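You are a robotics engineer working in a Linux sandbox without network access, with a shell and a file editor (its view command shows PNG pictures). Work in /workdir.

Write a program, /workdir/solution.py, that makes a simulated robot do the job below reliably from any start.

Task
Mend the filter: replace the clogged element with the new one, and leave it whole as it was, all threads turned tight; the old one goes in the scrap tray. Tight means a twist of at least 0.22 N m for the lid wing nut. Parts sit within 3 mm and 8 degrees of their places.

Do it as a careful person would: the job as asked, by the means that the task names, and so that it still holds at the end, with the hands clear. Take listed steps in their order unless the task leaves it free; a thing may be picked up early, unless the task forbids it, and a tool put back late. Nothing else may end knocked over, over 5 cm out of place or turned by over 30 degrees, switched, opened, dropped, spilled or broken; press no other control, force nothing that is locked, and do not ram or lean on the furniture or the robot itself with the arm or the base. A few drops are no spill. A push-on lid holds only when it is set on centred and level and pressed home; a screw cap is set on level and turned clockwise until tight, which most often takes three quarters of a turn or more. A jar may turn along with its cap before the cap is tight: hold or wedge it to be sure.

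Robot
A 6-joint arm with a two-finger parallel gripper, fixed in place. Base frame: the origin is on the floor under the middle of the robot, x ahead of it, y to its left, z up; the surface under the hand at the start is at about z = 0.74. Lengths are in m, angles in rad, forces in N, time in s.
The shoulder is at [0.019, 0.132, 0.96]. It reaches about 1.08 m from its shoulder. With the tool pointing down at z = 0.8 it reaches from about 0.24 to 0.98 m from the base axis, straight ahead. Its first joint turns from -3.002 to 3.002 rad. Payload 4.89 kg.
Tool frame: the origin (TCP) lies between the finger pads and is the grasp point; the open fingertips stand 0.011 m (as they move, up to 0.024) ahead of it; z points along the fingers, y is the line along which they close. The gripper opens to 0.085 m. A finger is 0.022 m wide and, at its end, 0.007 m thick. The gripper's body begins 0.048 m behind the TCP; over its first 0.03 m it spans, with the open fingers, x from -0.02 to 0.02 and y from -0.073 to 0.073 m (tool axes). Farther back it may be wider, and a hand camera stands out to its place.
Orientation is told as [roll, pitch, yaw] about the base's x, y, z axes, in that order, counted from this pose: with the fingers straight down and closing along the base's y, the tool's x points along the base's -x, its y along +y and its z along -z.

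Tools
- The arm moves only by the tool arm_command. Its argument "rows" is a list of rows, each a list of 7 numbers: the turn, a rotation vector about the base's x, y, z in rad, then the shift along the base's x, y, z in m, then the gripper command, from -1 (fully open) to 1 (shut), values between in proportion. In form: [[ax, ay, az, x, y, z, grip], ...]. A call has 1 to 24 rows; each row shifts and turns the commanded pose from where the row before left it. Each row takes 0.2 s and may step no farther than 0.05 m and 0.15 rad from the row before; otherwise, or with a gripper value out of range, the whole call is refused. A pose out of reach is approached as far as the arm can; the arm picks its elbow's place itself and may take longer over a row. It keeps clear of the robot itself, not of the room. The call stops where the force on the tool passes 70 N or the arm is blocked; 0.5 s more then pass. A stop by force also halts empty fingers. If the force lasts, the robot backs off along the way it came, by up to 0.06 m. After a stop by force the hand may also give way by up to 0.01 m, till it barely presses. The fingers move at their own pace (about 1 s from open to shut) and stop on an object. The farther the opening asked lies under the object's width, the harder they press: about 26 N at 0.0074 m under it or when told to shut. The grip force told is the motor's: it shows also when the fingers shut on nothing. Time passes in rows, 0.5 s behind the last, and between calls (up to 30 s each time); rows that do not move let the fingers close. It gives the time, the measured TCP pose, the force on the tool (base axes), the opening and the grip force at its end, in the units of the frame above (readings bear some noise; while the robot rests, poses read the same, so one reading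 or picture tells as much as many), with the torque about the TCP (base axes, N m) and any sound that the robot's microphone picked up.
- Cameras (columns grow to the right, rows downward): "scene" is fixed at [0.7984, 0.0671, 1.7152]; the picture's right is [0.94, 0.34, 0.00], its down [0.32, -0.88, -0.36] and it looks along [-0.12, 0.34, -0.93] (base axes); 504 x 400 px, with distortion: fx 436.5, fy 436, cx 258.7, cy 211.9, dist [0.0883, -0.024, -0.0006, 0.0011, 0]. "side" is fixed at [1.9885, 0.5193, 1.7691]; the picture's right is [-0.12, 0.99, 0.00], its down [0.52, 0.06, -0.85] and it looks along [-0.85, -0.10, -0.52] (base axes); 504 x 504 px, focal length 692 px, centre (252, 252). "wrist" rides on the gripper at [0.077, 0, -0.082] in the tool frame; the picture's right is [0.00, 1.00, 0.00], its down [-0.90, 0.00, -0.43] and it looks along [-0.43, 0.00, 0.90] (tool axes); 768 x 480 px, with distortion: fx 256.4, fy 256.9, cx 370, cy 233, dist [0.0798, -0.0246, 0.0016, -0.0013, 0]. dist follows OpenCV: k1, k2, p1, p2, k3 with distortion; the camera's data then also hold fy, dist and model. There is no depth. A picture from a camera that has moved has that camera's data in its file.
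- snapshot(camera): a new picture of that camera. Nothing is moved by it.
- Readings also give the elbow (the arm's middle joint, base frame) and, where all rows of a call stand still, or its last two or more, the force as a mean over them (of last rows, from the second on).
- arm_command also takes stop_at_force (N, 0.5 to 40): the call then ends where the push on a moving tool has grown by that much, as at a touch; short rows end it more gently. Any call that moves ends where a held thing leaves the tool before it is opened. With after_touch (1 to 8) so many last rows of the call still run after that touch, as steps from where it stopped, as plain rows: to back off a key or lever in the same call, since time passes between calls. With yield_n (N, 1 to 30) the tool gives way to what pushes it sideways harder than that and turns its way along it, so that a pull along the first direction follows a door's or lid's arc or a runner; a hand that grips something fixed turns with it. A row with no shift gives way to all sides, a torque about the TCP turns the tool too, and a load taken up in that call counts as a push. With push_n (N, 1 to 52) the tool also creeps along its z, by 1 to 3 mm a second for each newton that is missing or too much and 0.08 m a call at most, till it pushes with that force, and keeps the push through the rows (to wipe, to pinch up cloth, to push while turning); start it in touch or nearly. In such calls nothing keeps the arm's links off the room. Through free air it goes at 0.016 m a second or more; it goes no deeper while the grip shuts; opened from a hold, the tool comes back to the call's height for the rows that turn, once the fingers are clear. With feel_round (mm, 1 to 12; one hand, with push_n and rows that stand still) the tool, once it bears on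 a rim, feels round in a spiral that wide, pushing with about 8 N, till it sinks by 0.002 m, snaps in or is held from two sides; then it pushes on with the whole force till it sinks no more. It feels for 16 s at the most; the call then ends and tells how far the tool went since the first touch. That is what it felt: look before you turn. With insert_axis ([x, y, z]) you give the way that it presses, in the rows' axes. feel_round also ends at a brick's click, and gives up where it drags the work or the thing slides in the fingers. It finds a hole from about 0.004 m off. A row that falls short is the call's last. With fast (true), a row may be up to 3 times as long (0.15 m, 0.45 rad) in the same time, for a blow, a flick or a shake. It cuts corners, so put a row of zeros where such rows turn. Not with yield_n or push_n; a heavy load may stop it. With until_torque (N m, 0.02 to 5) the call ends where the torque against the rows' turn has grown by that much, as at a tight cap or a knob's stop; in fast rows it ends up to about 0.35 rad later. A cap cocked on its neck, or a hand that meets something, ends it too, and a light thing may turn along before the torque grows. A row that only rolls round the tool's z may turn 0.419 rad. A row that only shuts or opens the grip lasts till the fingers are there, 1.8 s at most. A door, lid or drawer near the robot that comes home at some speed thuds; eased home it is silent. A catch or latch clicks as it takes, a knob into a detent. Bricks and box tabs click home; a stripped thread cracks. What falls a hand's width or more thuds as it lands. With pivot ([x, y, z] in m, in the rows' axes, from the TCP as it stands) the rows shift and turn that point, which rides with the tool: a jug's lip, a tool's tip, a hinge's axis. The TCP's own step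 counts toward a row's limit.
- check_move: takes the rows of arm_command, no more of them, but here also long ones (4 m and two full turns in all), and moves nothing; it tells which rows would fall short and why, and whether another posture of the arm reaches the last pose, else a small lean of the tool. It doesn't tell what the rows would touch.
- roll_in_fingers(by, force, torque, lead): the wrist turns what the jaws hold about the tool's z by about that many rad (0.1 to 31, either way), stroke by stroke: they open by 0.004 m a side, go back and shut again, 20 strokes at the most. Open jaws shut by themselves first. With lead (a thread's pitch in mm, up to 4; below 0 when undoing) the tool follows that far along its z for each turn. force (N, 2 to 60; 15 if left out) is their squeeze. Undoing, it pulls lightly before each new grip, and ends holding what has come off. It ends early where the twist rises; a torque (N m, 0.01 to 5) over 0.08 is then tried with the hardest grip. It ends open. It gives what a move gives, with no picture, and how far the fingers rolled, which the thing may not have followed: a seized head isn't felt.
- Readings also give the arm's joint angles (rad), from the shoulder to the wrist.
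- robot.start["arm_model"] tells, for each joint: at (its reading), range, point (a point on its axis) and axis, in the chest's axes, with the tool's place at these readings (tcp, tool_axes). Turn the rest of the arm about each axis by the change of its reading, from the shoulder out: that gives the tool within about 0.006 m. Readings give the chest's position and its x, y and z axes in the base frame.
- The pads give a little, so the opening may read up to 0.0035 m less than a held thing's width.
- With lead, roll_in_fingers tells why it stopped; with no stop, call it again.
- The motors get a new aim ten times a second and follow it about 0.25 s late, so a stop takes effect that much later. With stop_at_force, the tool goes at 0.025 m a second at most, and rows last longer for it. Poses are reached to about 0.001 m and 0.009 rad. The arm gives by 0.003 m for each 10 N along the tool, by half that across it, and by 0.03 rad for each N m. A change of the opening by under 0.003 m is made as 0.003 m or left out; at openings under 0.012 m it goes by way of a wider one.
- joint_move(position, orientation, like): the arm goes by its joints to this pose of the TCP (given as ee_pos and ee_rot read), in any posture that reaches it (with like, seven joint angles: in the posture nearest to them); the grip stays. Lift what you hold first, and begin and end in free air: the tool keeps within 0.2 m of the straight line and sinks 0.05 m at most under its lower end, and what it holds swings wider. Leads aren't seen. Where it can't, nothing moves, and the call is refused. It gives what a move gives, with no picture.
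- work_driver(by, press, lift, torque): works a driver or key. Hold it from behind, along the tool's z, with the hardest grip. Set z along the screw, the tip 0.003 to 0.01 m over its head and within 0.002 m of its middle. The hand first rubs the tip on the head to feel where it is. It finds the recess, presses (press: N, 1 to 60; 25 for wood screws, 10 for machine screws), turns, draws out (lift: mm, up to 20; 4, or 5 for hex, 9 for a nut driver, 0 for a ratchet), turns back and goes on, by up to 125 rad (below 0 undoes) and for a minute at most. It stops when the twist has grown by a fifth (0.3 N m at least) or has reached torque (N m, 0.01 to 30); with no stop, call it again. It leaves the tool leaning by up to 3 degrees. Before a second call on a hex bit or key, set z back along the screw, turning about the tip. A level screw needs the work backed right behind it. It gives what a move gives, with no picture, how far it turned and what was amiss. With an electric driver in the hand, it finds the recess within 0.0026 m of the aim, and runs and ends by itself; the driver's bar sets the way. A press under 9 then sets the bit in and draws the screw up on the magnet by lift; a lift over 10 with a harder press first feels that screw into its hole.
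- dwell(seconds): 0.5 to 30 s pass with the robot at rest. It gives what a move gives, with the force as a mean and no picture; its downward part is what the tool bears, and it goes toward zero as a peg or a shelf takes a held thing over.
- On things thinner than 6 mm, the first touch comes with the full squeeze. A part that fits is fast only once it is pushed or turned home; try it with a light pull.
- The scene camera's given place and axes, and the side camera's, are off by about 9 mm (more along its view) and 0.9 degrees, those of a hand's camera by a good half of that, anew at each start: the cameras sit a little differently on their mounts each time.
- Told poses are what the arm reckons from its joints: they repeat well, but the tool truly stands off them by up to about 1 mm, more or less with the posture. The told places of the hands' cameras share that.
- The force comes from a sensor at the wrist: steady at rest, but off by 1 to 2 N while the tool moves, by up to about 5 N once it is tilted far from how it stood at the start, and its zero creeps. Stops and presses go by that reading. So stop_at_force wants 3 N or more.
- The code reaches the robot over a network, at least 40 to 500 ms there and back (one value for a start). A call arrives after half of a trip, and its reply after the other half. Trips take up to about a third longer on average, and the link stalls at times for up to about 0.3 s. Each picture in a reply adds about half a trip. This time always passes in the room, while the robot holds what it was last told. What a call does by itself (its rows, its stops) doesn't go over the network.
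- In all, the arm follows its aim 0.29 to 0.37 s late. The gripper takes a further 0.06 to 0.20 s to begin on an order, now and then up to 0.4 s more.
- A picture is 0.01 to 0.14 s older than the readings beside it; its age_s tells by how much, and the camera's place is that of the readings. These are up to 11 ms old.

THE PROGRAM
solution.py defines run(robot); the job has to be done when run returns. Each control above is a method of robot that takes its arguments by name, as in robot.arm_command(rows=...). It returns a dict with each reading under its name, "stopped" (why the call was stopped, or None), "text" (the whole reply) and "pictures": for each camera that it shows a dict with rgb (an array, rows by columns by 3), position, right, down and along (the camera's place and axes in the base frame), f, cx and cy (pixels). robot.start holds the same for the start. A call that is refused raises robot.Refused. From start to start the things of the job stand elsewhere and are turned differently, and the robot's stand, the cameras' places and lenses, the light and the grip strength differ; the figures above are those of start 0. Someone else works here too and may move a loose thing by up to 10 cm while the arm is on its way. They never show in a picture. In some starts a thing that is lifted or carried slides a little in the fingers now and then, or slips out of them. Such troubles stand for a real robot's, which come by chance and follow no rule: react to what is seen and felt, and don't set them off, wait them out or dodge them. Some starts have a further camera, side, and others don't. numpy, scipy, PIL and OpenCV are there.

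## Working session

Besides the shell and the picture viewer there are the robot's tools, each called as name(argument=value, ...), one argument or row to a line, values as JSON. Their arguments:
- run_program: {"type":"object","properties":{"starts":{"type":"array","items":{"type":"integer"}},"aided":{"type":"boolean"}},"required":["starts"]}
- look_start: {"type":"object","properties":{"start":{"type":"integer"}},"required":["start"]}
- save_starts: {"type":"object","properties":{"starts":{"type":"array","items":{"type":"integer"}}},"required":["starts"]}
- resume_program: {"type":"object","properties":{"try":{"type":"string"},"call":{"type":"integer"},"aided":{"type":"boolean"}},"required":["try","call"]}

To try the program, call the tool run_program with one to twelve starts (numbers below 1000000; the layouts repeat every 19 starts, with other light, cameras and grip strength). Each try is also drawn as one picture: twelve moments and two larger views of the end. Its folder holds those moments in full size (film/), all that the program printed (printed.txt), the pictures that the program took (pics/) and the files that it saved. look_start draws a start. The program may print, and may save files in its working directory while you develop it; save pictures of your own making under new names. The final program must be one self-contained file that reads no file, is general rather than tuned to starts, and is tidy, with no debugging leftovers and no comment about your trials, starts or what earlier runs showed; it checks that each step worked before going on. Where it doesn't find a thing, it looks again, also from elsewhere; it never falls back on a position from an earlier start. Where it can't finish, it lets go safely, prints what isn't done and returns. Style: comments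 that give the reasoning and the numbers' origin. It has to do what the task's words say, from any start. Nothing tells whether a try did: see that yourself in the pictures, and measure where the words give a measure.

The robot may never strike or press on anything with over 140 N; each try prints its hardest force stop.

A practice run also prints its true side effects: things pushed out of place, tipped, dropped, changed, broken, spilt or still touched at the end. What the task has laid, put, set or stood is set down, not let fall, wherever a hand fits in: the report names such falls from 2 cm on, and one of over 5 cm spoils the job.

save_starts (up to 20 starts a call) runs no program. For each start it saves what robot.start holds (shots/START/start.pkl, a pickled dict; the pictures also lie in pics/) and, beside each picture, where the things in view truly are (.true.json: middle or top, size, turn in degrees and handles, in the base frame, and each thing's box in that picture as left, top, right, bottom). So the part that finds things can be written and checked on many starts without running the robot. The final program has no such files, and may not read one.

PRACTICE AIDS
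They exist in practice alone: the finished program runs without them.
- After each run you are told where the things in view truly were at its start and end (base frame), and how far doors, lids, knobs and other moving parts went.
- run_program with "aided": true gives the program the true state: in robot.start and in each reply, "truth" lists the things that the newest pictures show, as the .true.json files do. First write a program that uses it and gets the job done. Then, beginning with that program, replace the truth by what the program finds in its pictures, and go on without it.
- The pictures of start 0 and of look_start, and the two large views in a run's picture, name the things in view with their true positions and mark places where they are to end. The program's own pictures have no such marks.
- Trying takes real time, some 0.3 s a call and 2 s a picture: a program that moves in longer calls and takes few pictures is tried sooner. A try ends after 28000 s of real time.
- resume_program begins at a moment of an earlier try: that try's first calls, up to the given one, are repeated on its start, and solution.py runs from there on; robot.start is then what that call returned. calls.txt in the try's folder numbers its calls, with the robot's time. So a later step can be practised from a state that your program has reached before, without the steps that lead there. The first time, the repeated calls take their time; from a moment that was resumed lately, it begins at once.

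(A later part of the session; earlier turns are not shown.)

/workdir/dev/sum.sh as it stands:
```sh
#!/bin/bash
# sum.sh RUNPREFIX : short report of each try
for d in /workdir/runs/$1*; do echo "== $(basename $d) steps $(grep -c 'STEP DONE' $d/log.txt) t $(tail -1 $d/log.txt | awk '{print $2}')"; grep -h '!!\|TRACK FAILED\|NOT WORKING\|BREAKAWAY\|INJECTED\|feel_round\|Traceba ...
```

run_program(
  starts=[1000,1001,1002,1003,1004,1005,1006,1008,1009,1010,1012,1013],
  aided=true,
)

```text
start 1000: the program ran to its end; ended at 1054 s after 573 calls; force stops 0; side effects: none; picture: runs/024_start1000/film.png
truly, at the start (base frame, m): new element middle [0.851, 0.266, 0.796], turned 180.0 degrees; filter lid middle [0.694, 0.327, 0.869], turned 45.0 degrees; lid wing nut middle [0.653, 0.286, 0.886], turned 45.0 degrees; lid wing nut middle [0.735, 0.368, 0.886], turned 45.0 degrees; scrap top [0.68, 0.115, 0.744], turned 45.0 degrees; filter housing middle [0.692, 0.329, 0.815], turned 45.0 degrees; scrap tray middle [0.68, 0.115, 0.757], turned 45.0 degrees; return filter leaflet middle [0.493, 0.514, 0.873], turned 33.0 degrees
truly, at the end (base frame, m): new element middle [0.695, 0.326, 0.808], turned -179.0 degrees; filter lid middle [0.694, 0.327, 0.869], turned 45.0 degrees; lid wing nut middle [0.653, 0.286, 0.886], turned 44.0 degrees; lid wing nut middle [0.735, 0.368, 0.886], turned 41.0 degrees; clogged element middle [0.681, 0.114, 0.8], turned 30.0 degrees; scrap top [0.68, 0.115, 0.744], turned 45.0 degrees; filter housing middle [0.692, 0.329, 0.815], turned 45.0 degrees; scrap tray middle [0.68, 0.115, 0.757], turned 45.0 degrees; return filter leaflet middle [0.493, 0.514, 0.873], turned 33.0 degrees
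The filter is mended.

start 1001: the program ran to its end; ended at 660 s after 329 calls; force stops 0; side effects: rf clogged was dropped, not set down; picture: runs/024_start1001/film.png
truly, at the start (base frame, m): new element middle [0.548, 0.224, 0.796], turned -72.0 degrees; filter lid middle [0.624, 0.327, 0.869], turned 45.0 degrees; lid wing nut middle [0.583, 0.286, 0.886], turned 45.0 degrees; lid wing nut middle [0.665, 0.368, 0.886], turned 45.0 degrees; scrap top [0.61, 0.115, 0.744], turned 45.0 degrees; return filter leaflet middle [0.422, 0.513, 0.873], turned 25.0 degrees; filter housing middle [0.622, 0.329, 0.815], turned 45.0 degrees
truly, at the end (base frame, m): new element middle [0.548, 0.224, 0.796], turned -72.0 degrees; filter spring middle [0.524, 0.367, 0.746], turned 23.0 degrees; filter lid middle [0.764, 0.267, 0.769], turned 22.0 degrees; lid wing nut middle [0.484, 0.306, 0.75], turned -23.0 degrees; lid wing nut middle [0.683, 0.447, 0.75], turned -61.0 degrees; clogged element middle [0.617, 0.253, 0.817], turned 40.0 degrees; scrap top [0.61, 0.115, 0.744], turned 45.0 degrees; return filter leaflet middle [0.422, 0.513, 0.873], turned 25.0 degrees; filter housing middle [0.622, 0.329, 0.815], turned 45.0 degrees
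Stopped, because the clogged element is nowhere to be seen. Not done: putting the clogged element in the scrap tray; fitting the new element; fitting the spring; fitting the lid; tightening the first wing nut; tightening the second wing nut.

start 1002: the program ran to its end; ended at 966 s after 512 calls; force stops 0; side effects: none; picture: runs/024_start1002/film.png
truly, at the start (base frame, m): new element middle [0.676, 0.496, 0.796], turned 170.0 degrees; filter lid middle [0.588, 0.362, 0.869], turned 45.0 degrees; lid wing nut middle [0.547, 0.321, 0.886], turned 45.0 degrees; lid wing nut middle [0.629, 0.403, 0.886], turned 45.0 degrees; scrap top [0.574, 0.15, 0.744], turned 45.0 degrees; scrap tray middle [0.574, 0.15, 0.757], turned 45.0 degrees
truly, at the end (base frame, m): new element middle [0.589, 0.361, 0.808], turned 160.0 degrees; filter lid middle [0.589, 0.362, 0.869], turned 45.0 degrees; lid wing nut middle [0.547, 0.321, 0.886], turned 53.0 degrees; lid wing nut middle [0.63, 0.403, 0.886], turned -139.0 degrees; clogged element middle [0.575, 0.15, 0.8], turned 15.0 degrees; scrap top [0.574, 0.15, 0.744], turned 45.0 degrees; filter housing middle [0.586, 0.364, 0.815], turned 45.0 degrees; return filter leaflet middle [0.416, 0.513, 0.873], turned 52.0 degrees; scrap tray middle [0.574, 0.15, 0.757], turned 45.0 degrees
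The filter is mended.

start 1003: the program ran to its end; ended at 1333 s after 594 calls; force stops 0; side effects: none; picture: runs/024_start1003/film.png
truly, at the start (base frame, m): new element middle [0.672, 0.448, 0.796], turned 65.0 degrees; filter lid middle [0.588, 0.291, 0.869], turned 45.0 degrees; lid wing nut middle [0.547, 0.25, 0.886], turned 45.0 degrees; lid wing nut middle [0.629, 0.332, 0.886], turned 45.0 degrees; scrap top [0.574, 0.079, 0.744], turned 45.0 degrees; scrap tray middle [0.574, 0.079, 0.757], turned 45.0 degrees; filter housing middle [0.586, 0.294, 0.815], turned 45.0 degrees; return filter leaflet middle [0.431, 0.479, 0.873], turned 46.0 degrees
truly, at the end (base frame, m): new element middle [0.589, 0.291, 0.808], turned 57.0 degrees; filter lid middle [0.588, 0.291, 0.869], turned 45.0 degrees; lid wing nut middle [0.469, 0.232, 0.75], turned -41.0 degrees; lid wing nut middle [0.717, 0.303, 0.748], turned 15.0 degrees; clogged element middle [0.574, 0.079, 0.8], turned 11.0 degrees; scrap top [0.574, 0.079, 0.744], turned 45.0 degrees; filter housing middle [0.586, 0.294, 0.815], turned 45.0 degrees; return filter leaflet middle [0.431, 0.479, 0.873], turned 46.0 degrees; scrap tray middle [0.574, 0.079, 0.757], turned 45.0 degrees
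Stopped, because the wing nut is nowhere to be seen. Not done: tightening the first wing nut; tightening the second wing nut.

start 1004: the program ran to its end; ended at 1043 s after 467 calls; force stops 0; side effects: none; picture: runs/024_start1004/film.png
truly, at the start (base frame, m): new element middle [0.746, 0.23, 0.796], turned -158.0 degrees; filter lid middle [0.624, 0.256, 0.869], turned 45.0 degrees; lid wing nut middle [0.583, 0.215, 0.886], turned 45.0 degrees; lid wing nut middle [0.665, 0.297, 0.886], turned 45.0 degrees; scrap top [0.61, 0.044, 0.744], turned 45.0 degrees; filter housing middle [0.622, 0.258, 0.815], turned 45.0 degrees; return filter leaflet middle [0.469, 0.454, 0.873], turned 61.0 degrees; scrap tray middle [0.61, 0.044, 0.757], turned 45.0 degrees
truly, at the end (base frame, m): new element middle [0.625, 0.254, 0.808], turned -128.0 degrees; filter lid middle [0.625, 0.255, 0.869], turned 44.0 degrees; lid wing nut middle [0.583, 0.213, 0.886], turned -137.0 degrees; lid wing nut middle [0.667, 0.294, 0.886], turned 32.0 degrees; clogged element middle [0.611, 0.043, 0.8], turned 15.0 degrees; scrap top [0.61, 0.044, 0.744], turned 45.0 degrees; filter housing middle [0.623, 0.256, 0.815], turned 44.0 degrees; scrap tray middle [0.61, 0.044, 0.757], turned 45.0 degrees; return filter leaflet middle [0.469, 0.454, 0.873], turned 61.0 degrees
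The filter is mended.

start 1005: the program ran to its end; ended at 1226 s after 551 calls; force stops 0; side effects: none; picture: runs/024_start1005/film.png
truly, at the start (base frame, m): new element middle [0.527, 0.408, 0.796], turned -26.0 degrees; filter lid middle [0.624, 0.327, 0.869], turned 45.0 degrees; lid wing nut middle [0.583, 0.286, 0.886], turned 45.0 degrees; lid wing nut middle [0.665, 0.368, 0.886], turned 45.0 degrees; scrap top [0.61, 0.115, 0.744], turned 45.0 degrees; scrap tray middle [0.61, 0.115, 0.757], turned 45.0 degrees; filter housing middle [0.621, 0.329, 0.815], turned 45.0 degrees
truly, at the end (base frame, m): new element middle [0.623, 0.328, 0.808], turned -40.0 degrees; filter lid middle [0.623, 0.327, 0.869], turned 46.0 degrees; lid wing nut middle [0.582, 0.286, 0.886], turned 45.0 degrees; lid wing nut middle [0.664, 0.368, 0.886], turned 46.0 degrees; clogged element middle [0.608, 0.114, 0.8], turned 30.0 degrees; scrap top [0.61, 0.115, 0.744], turned 45.0 degrees; filter housing middle [0.621, 0.329, 0.815], turned 45.0 degrees; scrap tray middle [0.61, 0.115, 0.757], turned 45.0 degrees; return filter leaflet middle [0.38, 0.507, 0.873], turned 41.0 degrees
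The filter is mended.

start 1006: the program ran to its end; ended at 1033 s after 510 calls; force stops 0; side effects: none; picture: runs/024_start1006/film.png
truly, at the start (base frame, m): new element middle [0.791, 0.33, 0.796], turned -136.0 degrees; filter lid middle [0.624, 0.256, 0.869], turned 45.0 degrees; lid wing nut middle [0.583, 0.215, 0.886], turned 45.0 degrees; lid wing nut middle [0.665, 0.297, 0.886], turned 45.0 degrees; scrap top [0.61, 0.044, 0.744], turned 45.0 degrees; return filter leaflet middle [0.465, 0.479, 0.873], turned 63.0 degrees; filter housing middle [0.621, 0.258, 0.815], turned 45.0 degrees
truly, at the end (base frame, m): new element middle [0.622, 0.255, 0.808], turned -136.0 degrees; filter lid middle [0.622, 0.255, 0.869], turned 44.0 degrees; lid wing nut middle [0.58, 0.215, 0.886], turned -135.0 degrees; lid wing nut middle [0.664, 0.295, 0.886], turned 40.0 degrees; clogged element middle [0.608, 0.042, 0.8], turned 14.0 degrees; scrap top [0.61, 0.044, 0.744], turned 45.0 degrees; filter housing middle [0.62, 0.258, 0.815], turned 44.0 degrees; scrap tray middle [0.61, 0.044, 0.757], turned 45.0 degrees; return filter leaflet middle [0.465, 0.479, 0.873], turned 63.0 degrees
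The filter is mended.

start 1008: the program ran to its end; ended at 474 s after 248 calls; force stops 0; side effects: none; picture: runs/024_start1008/film.png
truly, at the start (base frame, m): new element middle [0.728, 0.33, 0.796], turned 78.0 degrees; filter lid middle [0.553, 0.256, 0.869], turned 45.0 degrees; lid wing nut middle [0.512, 0.215, 0.886], turned 45.0 degrees; lid wing nut middle [0.594, 0.297, 0.886], turned 45.0 degrees; scrap top [0.539, 0.044, 0.744], turned 45.0 degrees; return filter leaflet middle [0.364, 0.406, 0.873], turned 41.0 degrees; filter housing middle [0.551, 0.258, 0.815], turned 45.0 degrees; scrap tray middle [0.539, 0.044, 0.757], turned 45.0 degrees
truly, at the end (base frame, m): new element middle [0.728, 0.33, 0.796], turned 78.0 degrees; filter spring middle [0.441, 0.329, 0.746], turned 147.0 degrees; filter lid middle [0.693, 0.196, 0.769], turned 22.0 degrees; lid wing nut middle [0.434, 0.196, 0.75], turned -41.0 degrees; lid wing nut middle [0.613, 0.375, 0.75], turned -68.0 degrees; clogged element middle [0.553, 0.256, 0.808], turned 45.0 degrees; scrap top [0.539, 0.044, 0.744], turned 45.0 degrees; return filter leaflet middle [0.364, 0.406, 0.873], turned 41.0 degrees; filter housing middle [0.551, 0.258, 0.815], turned 45.0 degrees; scrap tray middle [0.539, 0.044, 0.757], turned 45.0 degrees
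Stopped, because the hand cannot get at the spring where it is. Not done: taking off the spring; putting the clogged element in the scrap tray; fitting the new element; fitting the spring; fitting the lid; tightening the first wing nut; tightening the second wing nut.

start 1009: the program ran to its end; ended at 802 s after 413 calls; force stops 0; side effects: none; picture: runs/024_start1009/film.png
truly, at the start (base frame, m): new element middle [0.685, 0.487, 0.796], turned 68.0 degrees; filter lid middle [0.553, 0.397, 0.869], turned 45.0 degrees; lid wing nut middle [0.512, 0.356, 0.886], turned 45.0 degrees; lid wing nut middle [0.594, 0.439, 0.886], turned 45.0 degrees; scrap top [0.539, 0.185, 0.744], turned 45.0 degrees; return filter leaflet middle [0.424, 0.604, 0.873], turned 51.0 degrees; filter housing middle [0.551, 0.4, 0.815], turned 45.0 degrees
truly, at the end (base frame, m): new element middle [0.553, 0.398, 0.808], turned 71.0 degrees; filter lid middle [0.553, 0.397, 0.869], turned 45.0 degrees; lid wing nut middle [0.512, 0.356, 0.886], turned 43.0 degrees; lid wing nut middle [0.594, 0.438, 0.886], turned 177.0 degrees; clogged element middle [0.538, 0.184, 0.8], turned 30.0 degrees; scrap top [0.539, 0.185, 0.744], turned 45.0 degrees; filter housing middle [0.551, 0.399, 0.815], turned 45.0 degrees; return filter leaflet middle [0.424, 0.604, 0.873], turned 51.0 degrees; scrap tray middle [0.539, 0.185, 0.757], turned 45.0 degrees
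The filter is mended.

start 1010: the program ran to its end; ended at 952 s after 501 calls; force stops 0; side effects: none; picture: runs/024_start1010/film.png
truly, at the start (base frame, m): new element middle [0.678, 0.313, 0.796], turned 15.0 degrees; filter lid middle [0.553, 0.327, 0.869], turned 45.0 degrees; lid wing nut middle [0.512, 0.286, 0.886], turned 45.0 degrees; lid wing nut middle [0.594, 0.368, 0.886], turned 45.0 degrees; scrap top [0.539, 0.115, 0.744], turned 45.0 degrees; return filter leaflet middle [0.361, 0.513, 0.873], turned 29.0 degrees; filter housing middle [0.551, 0.329, 0.815], turned 45.0 degrees
truly, at the end (base frame, m): new element middle [0.552, 0.328, 0.808], turned 42.0 degrees; filter lid middle [0.552, 0.327, 0.869], turned 45.0 degrees; lid wing nut middle [0.511, 0.287, 0.886], turned 43.0 degrees; lid wing nut middle [0.594, 0.368, 0.886], turned 41.0 degrees; clogged element middle [0.539, 0.116, 0.8], turned 11.0 degrees; scrap top [0.539, 0.115, 0.744], turned 45.0 degrees; filter housing middle [0.55, 0.329, 0.815], turned 44.0 degrees; scrap tray middle [0.539, 0.115, 0.757], turned 45.0 degrees; return filter leaflet middle [0.361, 0.513, 0.873], turned 29.0 degrees
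The filter is mended.

start 1012: the program ran to its end; ended at 876 s after 443 calls; force stops 0; side effects: none; picture: runs/024_start1012/film.png
truly, at the start (base frame, m): new element middle [0.815, 0.541, 0.796], turned 50.0 degrees; filter lid middle [0.659, 0.362, 0.869], turned 45.0 degrees; lid wing nut middle [0.618, 0.321, 0.886], turned 45.0 degrees; lid wing nut middle [0.7, 0.403, 0.886], turned 45.0 degrees; scrap top [0.645, 0.15, 0.744], turned 45.0 degrees; scrap tray middle [0.645, 0.15, 0.757], turned 45.0 degrees
truly, at the end (base frame, m): new element middle [0.658, 0.363, 0.808], turned -9.0 degrees; filter lid middle [0.659, 0.362, 0.869], turned 44.0 degrees; lid wing nut middle [0.618, 0.321, 0.886], turned -135.0 degrees; lid wing nut middle [0.7, 0.403, 0.886], turned 43.0 degrees; clogged element middle [0.645, 0.149, 0.8], turned 29.0 degrees; scrap top [0.645, 0.15, 0.744], turned 45.0 degrees; filter housing middle [0.657, 0.364, 0.815], turned 45.0 degrees; return filter leaflet middle [0.505, 0.474, 0.873], turned 46.0 degrees; scrap tray middle [0.645, 0.15, 0.757], turned 45.0 degrees
The filter is mended.

start 1013: the program ran to its end; ended at 1084 s after 511 calls; force stops 0; side effects: none; picture: runs/024_start1013/film.png
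truly, at the start (base frame, m): new element middle [0.691, 0.247, 0.796], turned 44.0 degrees; filter lid middle [0.588, 0.291, 0.869], turned 45.0 degrees; lid wing nut middle [0.547, 0.25, 0.886], turned 45.0 degrees; lid wing nut middle [0.629, 0.332, 0.886], turned 45.0 degrees; scrap top [0.574, 0.079, 0.744], turned 45.0 degrees; filter housing middle [0.586, 0.293, 0.815], turned 45.0 degrees; scrap tray middle [0.574, 0.079, 0.757], turned 45.0 degrees; return filter leaflet middle [0.509, 0.489, 0.873], turned 51.0 degrees
truly, at the end (base frame, m): new element middle [0.587, 0.291, 0.808], turned 47.0 degrees; filter lid middle [0.587, 0.291, 0.869], turned 45.0 degrees; lid wing nut middle [0.546, 0.251, 0.886], turned 46.0 degrees; lid wing nut middle [0.629, 0.332, 0.886], turned 43.0 degrees; clogged element middle [0.574, 0.079, 0.8], turned 15.0 degrees; scrap top [0.574, 0.079, 0.744], turned 45.0 degrees; filter housing middle [0.586, 0.294, 0.815], turned 44.0 degrees; return filter leaflet middle [0.509, 0.489, 0.873], turned 51.0 degrees; scrap tray middle [0.574, 0.079, 0.757], turned 45.0 degrees
The filter is mended.
```

```bash
cd /workdir && dev/sum.sh 024 170
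```

```text
== 024_start1000 steps 11 t 1054
161 319 INJECTED DROP lid
162 322 !! Setback a part slipped out of the fingers
164 325 > find lid
257 484 inhand spring pic 49 s 0.57 [ 3.2 -0.2 1.4] [-0.1 3. -0.1] NOT WORKING err [-4.1 -1. -1.8] yaw 0.0 tilt 0
257 484 !! Setback the spring slid in the fingers
261 490 inhand spring pic 50 s 0.50 [-0.1 0. -0.4] [ 0. 0.3 -0.2] NOT WORKING err [-4.3 -0.9 -1.8] yaw 0.0 tilt 3
295 538 INJECTED DROP lid
296 542 !! Setback a part slipped out of the fingers
298 545 > find lid
321 587 INJECTED DROP lid
322 591 !! Setback a part slipped out of the fingers
324 594 > find lid
344 630 TRACK FAILED lid 1 pic 78 s 0.05 c 0.00 moved [0.2 0.7 0.1] -6.5 err [-62.9 6.4 0. ] yaw 0.0 tilt 0
344 630 > find lid
367 675 inhand lid pic 87 s 0.39 [ 0.2 -0.1 0.6] [ 0.2 -0. -0. ] NOT WORKING err [-0.1 -0.1 0.2] yaw -0.1 tilt 0
399 730 INJECTED DROP wing nut
400 734 !! Setback a part slipped out of the fingers
402 736 > find wing nut
494 909 inhand wing nut pic 112 s 0.67 [-1.8 0.3 1.9] [ 0.1 -0.7 0.2] NOT WORKING err [-0.7 0.1 -0.8] yaw 0.5 tilt 0
== 024_start1001 steps 5 t 660
146 282 INJECTED DROP wing nut
147 286 !! Setback a part slipped out of the fingers
149 288 > find wing nut
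184 350 INJECTED DROP lid
185 354 !! Setback a part slipped out of the fingers
187 357 > find lid
205 393 INJECTED DROP lid
206 398 !! Setback a part slipped out of the fingers
208 401 > find lid
258 488 INJECTED DROP clogged element
259 492 !! Setback a part slipped out of the fingers
261 495 > find clogged element
324 651 !! Unfinished the clogged element is nowhere to be seen
== 024_start1002 steps 11 t 966
218 417 INJECTED DROP new element
219 421 !! Setback a part slipped out of the fingers
221 424 > find new element
240 460 INJECTED DROP new element
241 464 !! Setback a part slipped out of the fingers
243 468 > find new element
262 504 INJECTED DROP new element
263 508 !! Setback a part slipped out of the fingers
265 512 > find new element
348 653 INJECTED DROP wing nut
349 656 !! Setback a part slipped out of the fingers
351 659 > find wing nut
== 024_start1003 steps 9 t 1333
164 379 INJECTED DROP lid
165 383 !! Setback a part slipped out of the fingers
167 387 > find lid
202 461 INJECTED DROP spring
203 465 !! Setback a part slipped out of the fingers
205 468 > find spring
240 541 !! Setback a part slipped out of the fingers
242 545 > find clogged element
261 588 INJECTED DROP clogged element
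262 592 !! Setback a part slipped out of the fingers
264 596 > find clogged element
284 641 !! Setback a part slipped out of the fingers
286 646 > find clogged element
389 858 !! Setback a part slipped out of the fingers
391 862 > find wing nut
420 927 inhand wing nut pic 99 s 0.28 [-3. 0. -1.2] [ 0. -2.9 1.9] NOT WORKING err [ 2.2 9.4 -5.1] yaw -59.1 tilt 118
424 935 TRACK FAILED wing nut 1 pic 100 s 0.25 c 0.00 moved [ 3.1 -0.5 -0. ] -11.2 err [12.2 7.4 -1.1] yaw -36.1 tilt 90
424 935 > find wing nut
438 968 TRACK FAILED wing nut 2 pic 105 s 0.28 c 0.00 moved [ 0.3 -2.2 -0. ] 11.9 err [-0.4 3.2 -1.1] yaw -0.8 tilt 90
450 995 TRACK FAILED wing nut 2 pic 110 s 0.15 c 0.00 moved [ 0. -0. -0.] -15.5 err [-87.6 28.7 140.7] yaw -60.6 tilt 90
462 1021 TRACK FAILED wing nut 2 pic 115 s 0.16 c 0.00 moved [ 0. -0. -0.1] 15.0 err [-87.6 28.7 138.5] yaw -5.3 tilt 90
467 1032 TRACK FAILED wing nut 2 pic 117 s 0.15 c 0.00 moved [ 0. 0. -0.1] 13.7 err [-87.6 28.7 140.7] yaw -5.4 tilt 90
488 1086 TRACK FAILED wing nut 2 pic 125 s 0.27 c 0.00 moved [ 0.3 0.4 -0.1] -3.0 err [ 0.4 -1.3 -1.1] yaw 2.0 tilt 90
502 1118 TRACK FAILED wing nut 2 pic 130 s 0.25 c 0.00 moved [-0. 1.1 0. ] 1.4 err [-0.1 -1.8 -1.1] yaw -2.1 tilt 90
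521 1166 TRACK FAILED wing nut 2 pic 138 s 0.17 c 0.00 moved [ 0. 0. -0.] 1.2 err [ 78.5 17.6 138.7] yaw 55.1 tilt 0
526 1177 TRACK FAILED wing nut 2 pic 140 s 0.17 c 0.00 moved [0. 0. 0.] 1.7 err [ 78.5 17.6 136.5] yaw 55.0 tilt 0
540 1207 TRACK FAILED wing nut 2 pic 145 s 0.24 c 0.00 moved [-1.5 0.2 0. ] -22.2 err [ 78.5 488.7 -1.1] yaw 33.3 tilt 90
565 1265 TRACK FAILED wing nut 2 pic 153 s 0.20 c 0.00 moved [ 0. -0. -0.] -7.8 err [ 78.5 17.6 138.7] yaw -38.6 tilt 0
584 1314 TRACK FAILED wing nut 2 pic 161 s 0.17 c 0.00 moved [ 0. -0. 0.] -10.7 err [ 78.5 17.6 138.7] yaw 73.4 tilt 0
589 1325 TRACK FAILED wing nut 2 pic 163 s 0.17 c 0.00 moved [ 0. -0. 0.1] -12.9 err [ 78.5 17.6 141. ] yaw 73.6 tilt 0
589 1325 !! Unfinished the wing nut is nowhere to be seen
== 024_start1004 steps 11 t 1043
149 348 INJECTED DROP wing nut
150 353 !! Setback a part slipped out of the fingers
152 357 > find wing nut
179 414 inhand wing nut pic 25 s 0.63 [-0.5 -0.4 -0.8] [-0.1 -2.7 -0.5] NOT WORKING err [-0.1 -0.2 -0.5] yaw -0.3 tilt 0
239 538 INJECTED DROP new element
240 542 !! Setback a part slipped out of the fingers
242 546 > find new element
313 700  'feel_round': 3} Mz -0.02 q6 -0.57 : [-0.0001, 0.0006, -0.0008] stopped in row 3: it sank and bears again, or is held from two sides; 
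333 744  'feel_round': 3} Mz 0.06 q6 -0.79 : [-0.0009, 0.0003, -0.0084] stopped in row 3: it sank and bears again, or is held from two sides; 
410 916  'feel_round': 3} Mz 0.01 q6 -0.88 : [-0.0002, 0.0, -0.0004] stopped in row 3: it sank and bears again, or is held from two sides; 
== 024_start1005 steps 11 t 1225
161 372 INJECTED DROP lid
162 376 !! Setback a part slipped out of the fingers
164 380 > find lid
184 426 INJECTED DROP lid
185 430 !! Setback a part slipped out of the fingers
187 434 > find lid
212 488 INJECTED DROP lid
213 492 !! Setback a part slipped out of the fingers
215 497 > find lid
227 525 TRACK FAILED lid 2 pic 42 s 0.07 c 0.00 moved [-0.4 1.7 -0.1] 2.7 err [-87.9 -39.6 0. ] yaw 0.2 tilt 0
262 599 INJECTED DROP spring
263 602 !! Setback a part slipped out of the fingers
265 606 > find spring
360 796 !! Setback a part slipped out of the fingers
362 799 > find lid
476 1056 inhand wing nut pic 106 s 0.62 [-0.9 -0.2 1. ] [ 0. -0.6 0.3] NOT WORKING err [-0.2 -0.1 0.3] yaw 0.4 tilt 0
== 024_start1006 steps 11 t 1033
146 308 INJECTED DROP wing nut
147 312 !! Setback a part slipped out of the fingers
149 316 > find wing nut
174 365 INJECTED DROP wing nut
175 368 !! Setback a part slipped out of the fingers
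177 372 > find wing nut
204 426 inhand wing nut pic 33 s 0.66 [-1.4 -0.2 1. ] [-0.3 -1. -0.3] NOT WORKING err [-1.3 -0.4 -0.1] yaw -0.4 tilt 1
246 504 INJECTED DROP clogged element
247 508 !! Setback a part slipped out of the fingers
249 512 > find clogged element
421 841 !! Setback a part slipped out of the fingers
423 844 > find wing nut
455 913  'feel_round': 3} Mz -0.01 q6 -0.90 : [-0.0025, 0.0008, -0.0004] stopped in row 3: it sank and bears again, or is held from two sides; 
== 024_start1008 steps 4 t 474
 85 173 INJECTED DROP wing nut
 86 177 !! Setback a part slipped out of the fingers
 88 179 > find wing nut
204 390 INJECTED DROP spring
205 393 !! Setback a part slipped out of the fingers
207 396 > find spring
227 431 INJECTED DROP spring
228 435 !! Setback a part slipped out of the fingers
230 438 > find spring
243 462 !! Unfinished the hand cannot get at the spring where it is
== 024_start1009 steps 11 t 802
== 024_start1010 steps 11 t 952
146 297 INJECTED DROP wing nut
147 303 !! Setback a part slipped out of the fingers
149 306 > find wing nut
174 351 inhand wing nut pic 25 s 0.67 [-2.5 0.1 3.3] [ 0.2 -1.4 -0. ] NOT WORKING err [-1.2 0.4 0.3] yaw 0.4 tilt 0
215 426 INJECTED DROP clogged element
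216 430 !! Setback a part slipped out of the fingers
218 434 > find clogged element
257 503 INJECTED DROP new element
258 507 !! Setback a part slipped out of the fingers
260 510 > find new element
280 547 INJECTED DROP new element
281 551 !! Setback a part slipped out of the fingers
283 554 > find new element
374 713  'feel_round': 3} Mz -0.01 q6 -0.64 : [-0.0008, -0.0002, -0.0084] stopped in row 3: it sank and bears again, or is held from two sides; 
== 024_start1012 steps 11 t 876
213 428 inhand new element pic 35 s 0.64 [-0.4 0.6 0.2] [-0. 0. 0.5] NOT WORKING err [ 0.1 -0.1 0.4] yaw 0.0 tilt 0
227 454 INJECTED DROP new element
228 458 !! Setback a part slipped out of the fingers
230 461 > find new element
== 024_start1013 steps 11 t 1084
148 324 INJECTED DROP wing nut
149 328 !! Setback a part slipped out of the fingers
151 331 > find wing nut
174 385 INJECTED DROP wing nut
175 388 !! Setback a part slipped out of the fingers
177 392 > find wing nut
232 503 INJECTED DROP spring
233 507 !! Setback a part slipped out of the fingers
235 510 > find spring
311 659 INJECTED DROP spring
312 663 !! Setback a part slipped out of the fingers
314 666 > find spring
```

```bash
cd /workdir && sed -n '/^389/,/^440/p' runs/024_start1003/log.txt | cut -c1-260 | head -120; cat dev/new.py; ls runs/024_start1003 runs/024_start1003/pics | head -20
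```

```text
389  858      . 24 d [-79.3 -19.7   0. ] r 3.32  -> [670.2 341.9 955.9] w 0.0 F [1.2 0.5 0.2] Mz 0.01 q6 0.98 heard: thud stopped in row 12: the held thing left the tool; the commanded pose is now the measured one
389  858    !! Setback a part slipped out of the fingers
389  858  > recover
389  858   > withdraw
390  860      . 1 d [0. 0. 0.] r 0.00  -> [670.2 342.  956.1] w 37.0 F [1.3 0.4 0.2] Mz 0.02 q6 0.98
391  862      . 3 d [-0.1 -0.1 30. ] r 0.00  -> [670.3 342.1 986.2] w 37.0 F [ 1.3  1.1 -0.7] Mz 0.02 q6 0.98
391  862   > find wing nut
392  865      . 9 d [ 0.4 -0.5  0. ] r -1.02  -> [670.  341.3 986. ] w 37.0 F [ 1.   0.7 -0.4] Mz 0.04 q6 2.00
393  867      . 3 d [  0.    0.  -36.2] r 0.00  -> [670.  341.4 949.2] w 37.0 F [1.7 1.4 0.3] Mz 0.05 q6 2.00
395  872      . 16 d [0.7 0.2 0. ] r 2.00  -> [670.3 341.3 949.4] w 37.0 F [1.6 1.5 0.1] Mz 0.05 q6 0.00
397  876      . 16 d [0.4 0.3 0. ] r 2.00  -> [670.3 341.4 949.5] w 37.0 F [ 1.1  0.9 -0.1] Mz 0.04 q6 -2.00
398  876    candidates wing nut [(array([673.5, 323.7, 751.9]), np.False_, 'err [-0.6 -0.5 -1.1] yaw 3.3 tilt 90')] cpu 1.5
398  876    sighting wing nut seated [629.4 331.7 876. ] 0.00 err [-40.6  15.7 138.5] yaw -39.5 tilt 90
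398  876    sighting wing nut seated [629.4 331.7 878.2] 0.00 err [-40.6  15.7 140.7] yaw -41.0 tilt 90
398  876    sighting wing nut seated [629.4 331.7 880.5] 0.00 err [-40.6  15.7 143. ] yaw -69.6 tilt 90
398  876    sighting wing nut seated [547.5 249.6 876. ] 0.00 err [ 78.5  17.6 136.5] yaw 49.6 tilt 0
398  876    sighting wing nut seated [547.5 249.6 878.2] 0.00 err [ 78.5  17.6 138.7] yaw 49.5 tilt 0
398  876    sighting wing nut seated [547.5 249.6 880.5] 0.00 err [ 78.5  17.6 141. ] yaw 49.5 tilt 0
398  876    sighting wing nut loose [674.1 319.5 751.9] 0.37 err [-1.6 -3.7 -1.1] yaw -8.9 tilt 90
399  884      . 9 d [ -1.9 -29.1   0. ] r -1.04  -> [668.4 312.4 949.5] w 37.0 F [ 1.1  0.7 -0.1] Mz 0.05 q6 -0.99
400  886      . 3 d [  0.    0.  -42.1] r 0.00  -> [668.7 312.8 907.5] w 37.0 F [ 1.6  0.8 -0.2] Mz 0.05 q6 -1.00
402  888      . 2 d [ 0.  0. 20.] r 0.00  -> [668.4 312.5 927.5] w 37.0 F [ 0.2  1.2 -0.6] Mz 0.02 q6 -1.00
403  892      . 16 d [-0.3 -0.5  0. ] r -2.00  -> [668.4 312.5 927.4] w 37.0 F [ 1.6  1.4 -0.9] Mz 0.04 q6 1.00
404  894      . 3 d [  0.    0.  -60.1] r 0.00  -> [668.4 312.  867. ] w 37.0 F [ 0.8  1.3 -0.4] Mz 0.05 q6 1.00
405  894    track wing nut 2 pic 94 s 0.36 c 0.30 moved [-0.8 -0.7 -0.1] 3.6 err [-2.  -4.7 -1.1] yaw -5.3 tilt 90
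405  894  > screw_on wing nut
405  894   > fetch wing nut
405  894    > pick wing nut
405  894     > reach wing nut
405  894      grip NONE cpu 0.1
405  894      grip ROUGH width 41 opening 61 lean 29 cpu 2.7
406  899        . 3 d [ 0.  0. 60.] r 0.00  -> [668.2 311.9 927.2] w 60.7 F [ 0.7  1.2 -0.7] Mz 0.03 q6 1.00
407  904        . 17 d [28.9 27.5  0. ] r -1.57  -> [696.7 339.3 927.3] w 60.7 F [ 1.6  0.2 -0.2] Mz 0.04 q6 2.77
408  905        . 4 d [  0.    0.  -99.6] r 0.00  -> [697.3 339.3 827.7] w 60.7 F [ 2.   0.  -0.1] Mz 0.03 q6 2.77
409  905      track wing nut 1 pic 95 s 0.43 c 0.53 moved [2.6 3.2 0. ] -8.7 err [-0.5 -0.6 -1.1] yaw -14.0 tilt 90
409  905      grip NONE cpu 0.1
409  905      grip ROUGH width 40 opening 60 lean 29 cpu 2.8
410  910        . 2 d [0.8 4.7 0. ] r -0.00  -> [697.7 344.4 827.6] w 60.7 F [ 2.1  0.  -0.4] Mz 0.01 q6 2.77
411  910      track wing nut 1 pic 96 s 0.41 c 0.51 moved [-0.2 -0.   0. ] -1.7 err [-0.9 -0.5 -1.1] yaw -15.6 tilt 90
412  914        . 5 d [-16.6 -17.6 -44.3] r -0.03 {'stop_at_force': 5} -> [681.8 326.2 783. ] w 60.7 F [ 1.4 -0.6  0.4] Mz 0.03 q6 2.79
413  914      track wing nut 1 pic 97 s 0.52 c 0.49 moved [0.5 0.4 0. ] 3.3 err [-0.1 -0.5 -1.1] yaw -12.4 tilt 90
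413  914      track wing nut 2 pic 97 s 0.44 c 0.51 moved [-0.3 -0.2 -0. ] -1.2 err [-0.5 -0.5 -1.1] yaw -13.6 tilt 90
414  918        . 6 d [ -7.9  -6.3 -18.4] r 0.04 {'stop_at_force': 4} -> [673.5 320.  764.5] w 60.7 F [1.8 0.  0.2] Mz 0.04 q6 2.76
415  918      colour at grip 0.49
416  921       . 1 d [0. 0. 0.] r 0.00  -> [675.3 320.5 769.5] w 17.5 F [ 4.6 -0.4 10.1] Mz 0.08 q6 2.76
417  923       . 4 d [13.3 13.8 35.1] r 0.00  -> [686.4 334.3 800. ] w 17.5 F [ 1.3 -0.4 -0.7] Mz 0.02 q6 2.77
417  923    > park
417  923     > choose_spot
417  923     = spot [122.1 -81.6  11.9] cpu 0.2
417  923     > set_down
418  925        . 2 d [ 0.   0.  24.5] r 0.00  -> [686.5 334.2 824.1] w 17.5 F [ 1.7  0.4 -0.3] Mz 0.05 q6 2.77
419  927        . 6 d [ 45.8 -16.3   0. ] r 0.39  -> [732.4 317.6 824.5] w 17.5 F [ 1.7  0.1 -0.6] Mz -0.01 q6 2.40
420  927      inhand wing nut pic 99 s 0.28 [-3.   0.  -1.2] [ 0.  -2.9  1.9] NOT WORKING err [ 2.2  9.4 -5.1] yaw -59.1 tilt 118
421  931        . 12 d [ -0.2   0.4 -61. ] r -0.00 {'stop_at_force': 4} -> [732.2 317.5 776.5] w 17.5 F [1.9 0.2 0. ] Mz 0.01 q6 2.40
421  931      > let_go
422  933         . 1 d [0. 0. 0.] r 0.00  -> [732.1 317.5 776.4] w 60.1 F [ 1.6  0.5 -0.5] Mz 0.01 q6 2.40
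423  935         . 5 d [11.1 27.1 53.8] r 0.00  -> [743.7 344.6 830.3] w 60.1 F [ 2.1 -0.2 -0.4] Mz -0.05 q6 2.42
424  935       TRACK FAILED wing nut 1 pic 100 s 0.25 c 0.00 moved [ 3.1 -0.5 -0. ] -11.2 err [12.2  7.4 -1.1] yaw -36.1 tilt 90
424  935       > find wing nut
425  938          . 5 d [  0.    0.  119.7] r 0.00  -> [743.7 344.8 949.7] w 60.1 F [ 2.2 -0.2 -0.3] Mz -0.04 q6 2.42
426  941          . 7 d [-14.5 -34.2   0. ] r 0.20  -> [729.2 310.6 950. ] w 60.1 F [ 0.5  1.3 -0.3] Mz 0.05 q6 2.00
428  946          . 16 d [-0.  -0.2  0. ] r 2.00  -> [729.1 310.9 950. ] w 60.1 F [1.3 0.9 0. ] Mz 0.02 q6 0.00
430  950          . 16 d [ 0.1 -0.5  0. ] r 2.00  -> [729.  311.1 949.8] w 60.1 F [ 1.  -0.1 -1.1] Mz 0.03 q6 -2.00
431  950        candidates wing nut [(array([714.5, 314.7, 751.9]), np.False_, 'err [-0.4  2.7 -1.1] yaw -1.6 tilt 90')] cpu 1.4
431  950        sighting wing nut seated [629.4 331.7 876. ] 0.00 err [-87.6  28.7 138.5] yaw 0.7 tilt 90
431  950        sighting wing nut seated [629.4 331.7 878.2] 0.00 err [-87.6  28.7 140.7] yaw 26.4 tilt 90
431  950        sighting wing nut seated [629.4 331.7 880.5] 0.00 err [-87.6  28.7 143. ] yaw 4.3 tilt 90
431  950        sighting wing nut seated [547.5 249.6 876. ] 0.00 err [ 78.5  17.6 136.5] yaw 68.9 tilt 0
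431  950        sighting wing nut seated [547.5 249.6 878.2] 0.00 err [ 78.5  17.6 138.7] yaw 68.6 tilt 0
431  950        sighting wing nut seated [547.5 249.6 880.5] 0.00 err [ 78.5  17.6 141. ] yaw 67.1 tilt 0
431  950        sighting wing nut loose [714.3 315.1 751.9] 0.37 err [-0.4  3.2 -1.1] yaw -0.8 tilt 90
432  958          . 9 d [-12.4  -4.9   0. ] r -1.00  -> [716.5 305.5 949.7] w 60.1 F [ 1.9  0.6 -0.7] Mz 0.05 q6 -1.00
433  960          . 5 d [   0.     0.  -122.4] r 0.00  -> [716.7 305.9 827.8] w 60.1 F [0.5 0.8 0.3] Mz 0.05 q6 -1.00
435  962          . 3 d [ 0.  0. 40.] r 0.00  -> [716.5 306.1 867.9] w 60.1 F [ 0.6  0.5 -0.3] Mz 0.03 q6 -1.00
436  966          . 16 d [-0.1  0.3  0. ] r -2.00  -> [716.4 306.2 867.8] w 60.1 F [ 1.4  0.7 -0.9] Mz 0.05 q6 1.01
437  968          . 3 d [  0.    0.  -40.4] r 0.00  -> [716.6 306.1 826.7] w 60.1 F [ 1.3  1.3 -0.7] Mz 0.04 q6 1.00
438  968        TRACK FAILED wing nut 2 pic 105 s 0.28 c 0.00 moved [ 0.3 -2.2 -0. ] 11.9 err [-0.4  3.2 -1.1] yaw -0.8 tilt 90
439  971          . 5 d [  0.    0.  123.3] r 0.00  -> [716.5 306.  950.4] w 60.1 F [ 1.5  0.  -1. ] Mz 0.03 q6 1.00
440  974          . 9 d [135.3 -12.    0. ] r -1.05  -> [851.7 293.8 950.1] w 60.1 F [ 0.6  0.8 -0.4] Mz 0.04 q6 2.00
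from mod import *
import json
from PIL import Image
def load2(run):
    meta,states=pickle.load(open(f'/workdir/runs/{run}/meta.pkl','rb'))
    P=sorted((p for p in glob.glob(f'/workdir/runs/{run}/pics/*.png') if '/000_' not in p),key=lambda p:int(p.split('/')[-1].split('_')[0]))
    out=[]
    for p,e in zip(P,meta):
        e=dict(e); e['path']=p; e['tool']=tool_of(e); out.append(e)
    return out,states
def view2(e,mount):
    j=json.load(open(e['path'][:-4]+'.json')); j['rgb']=np.array(Image.open(e['path']).convert('RGB'))
    v=View(j,mount,placed(e['tool'],fingers(e['width'])+knuckles(e['width'])))
    if e['held']:
        k=[k for k in KINDS.values() if k.name==e['held'][0]][0]; v.hand+=placed(e['tool']@e['held'][1],k.shape)
    return v
def scene2(st):
    class J(Job):
        def __init__(s):
            s.scene=Scene(); s.bench=None; s.held=s.grip=s.vouched=None
            s.housing,s.lid,s.spring,s.old,s.new,s.tray=(Part(KINDS[n]) for n in('housing','lid','spring','old','new','tray')); s.nuts=[Part(KINDS['nut']) for _ in STUDS]
    j=J(); j.scene.z=st['z']; j.scene.leaflet=[Solid(*s) for s in st['leaflet']]
    j.names=dict(housing=j.housing,lid=j.lid,spring=j.spring,old=j.old,new=j.new,tray=j.tray,nut0=j.nuts[0],nut1=j.nuts[1])
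    for k,p in j.names.items(): j.scene.add(p,st['parts'][k][0],j.housing if st['parts'][k][1] else None)
    return j
runs/024_start1003:
bench.pkl
calls.txt
film
film.png
log.txt
meta.pkl
pics
printed.txt
solution.py

runs/024_start1003/pics:
000_scene.json
000_scene.png
000_side.json
000_side.png
000_wrist.json
000_wrist.png
004_wrist.json
004_wrist.png
```

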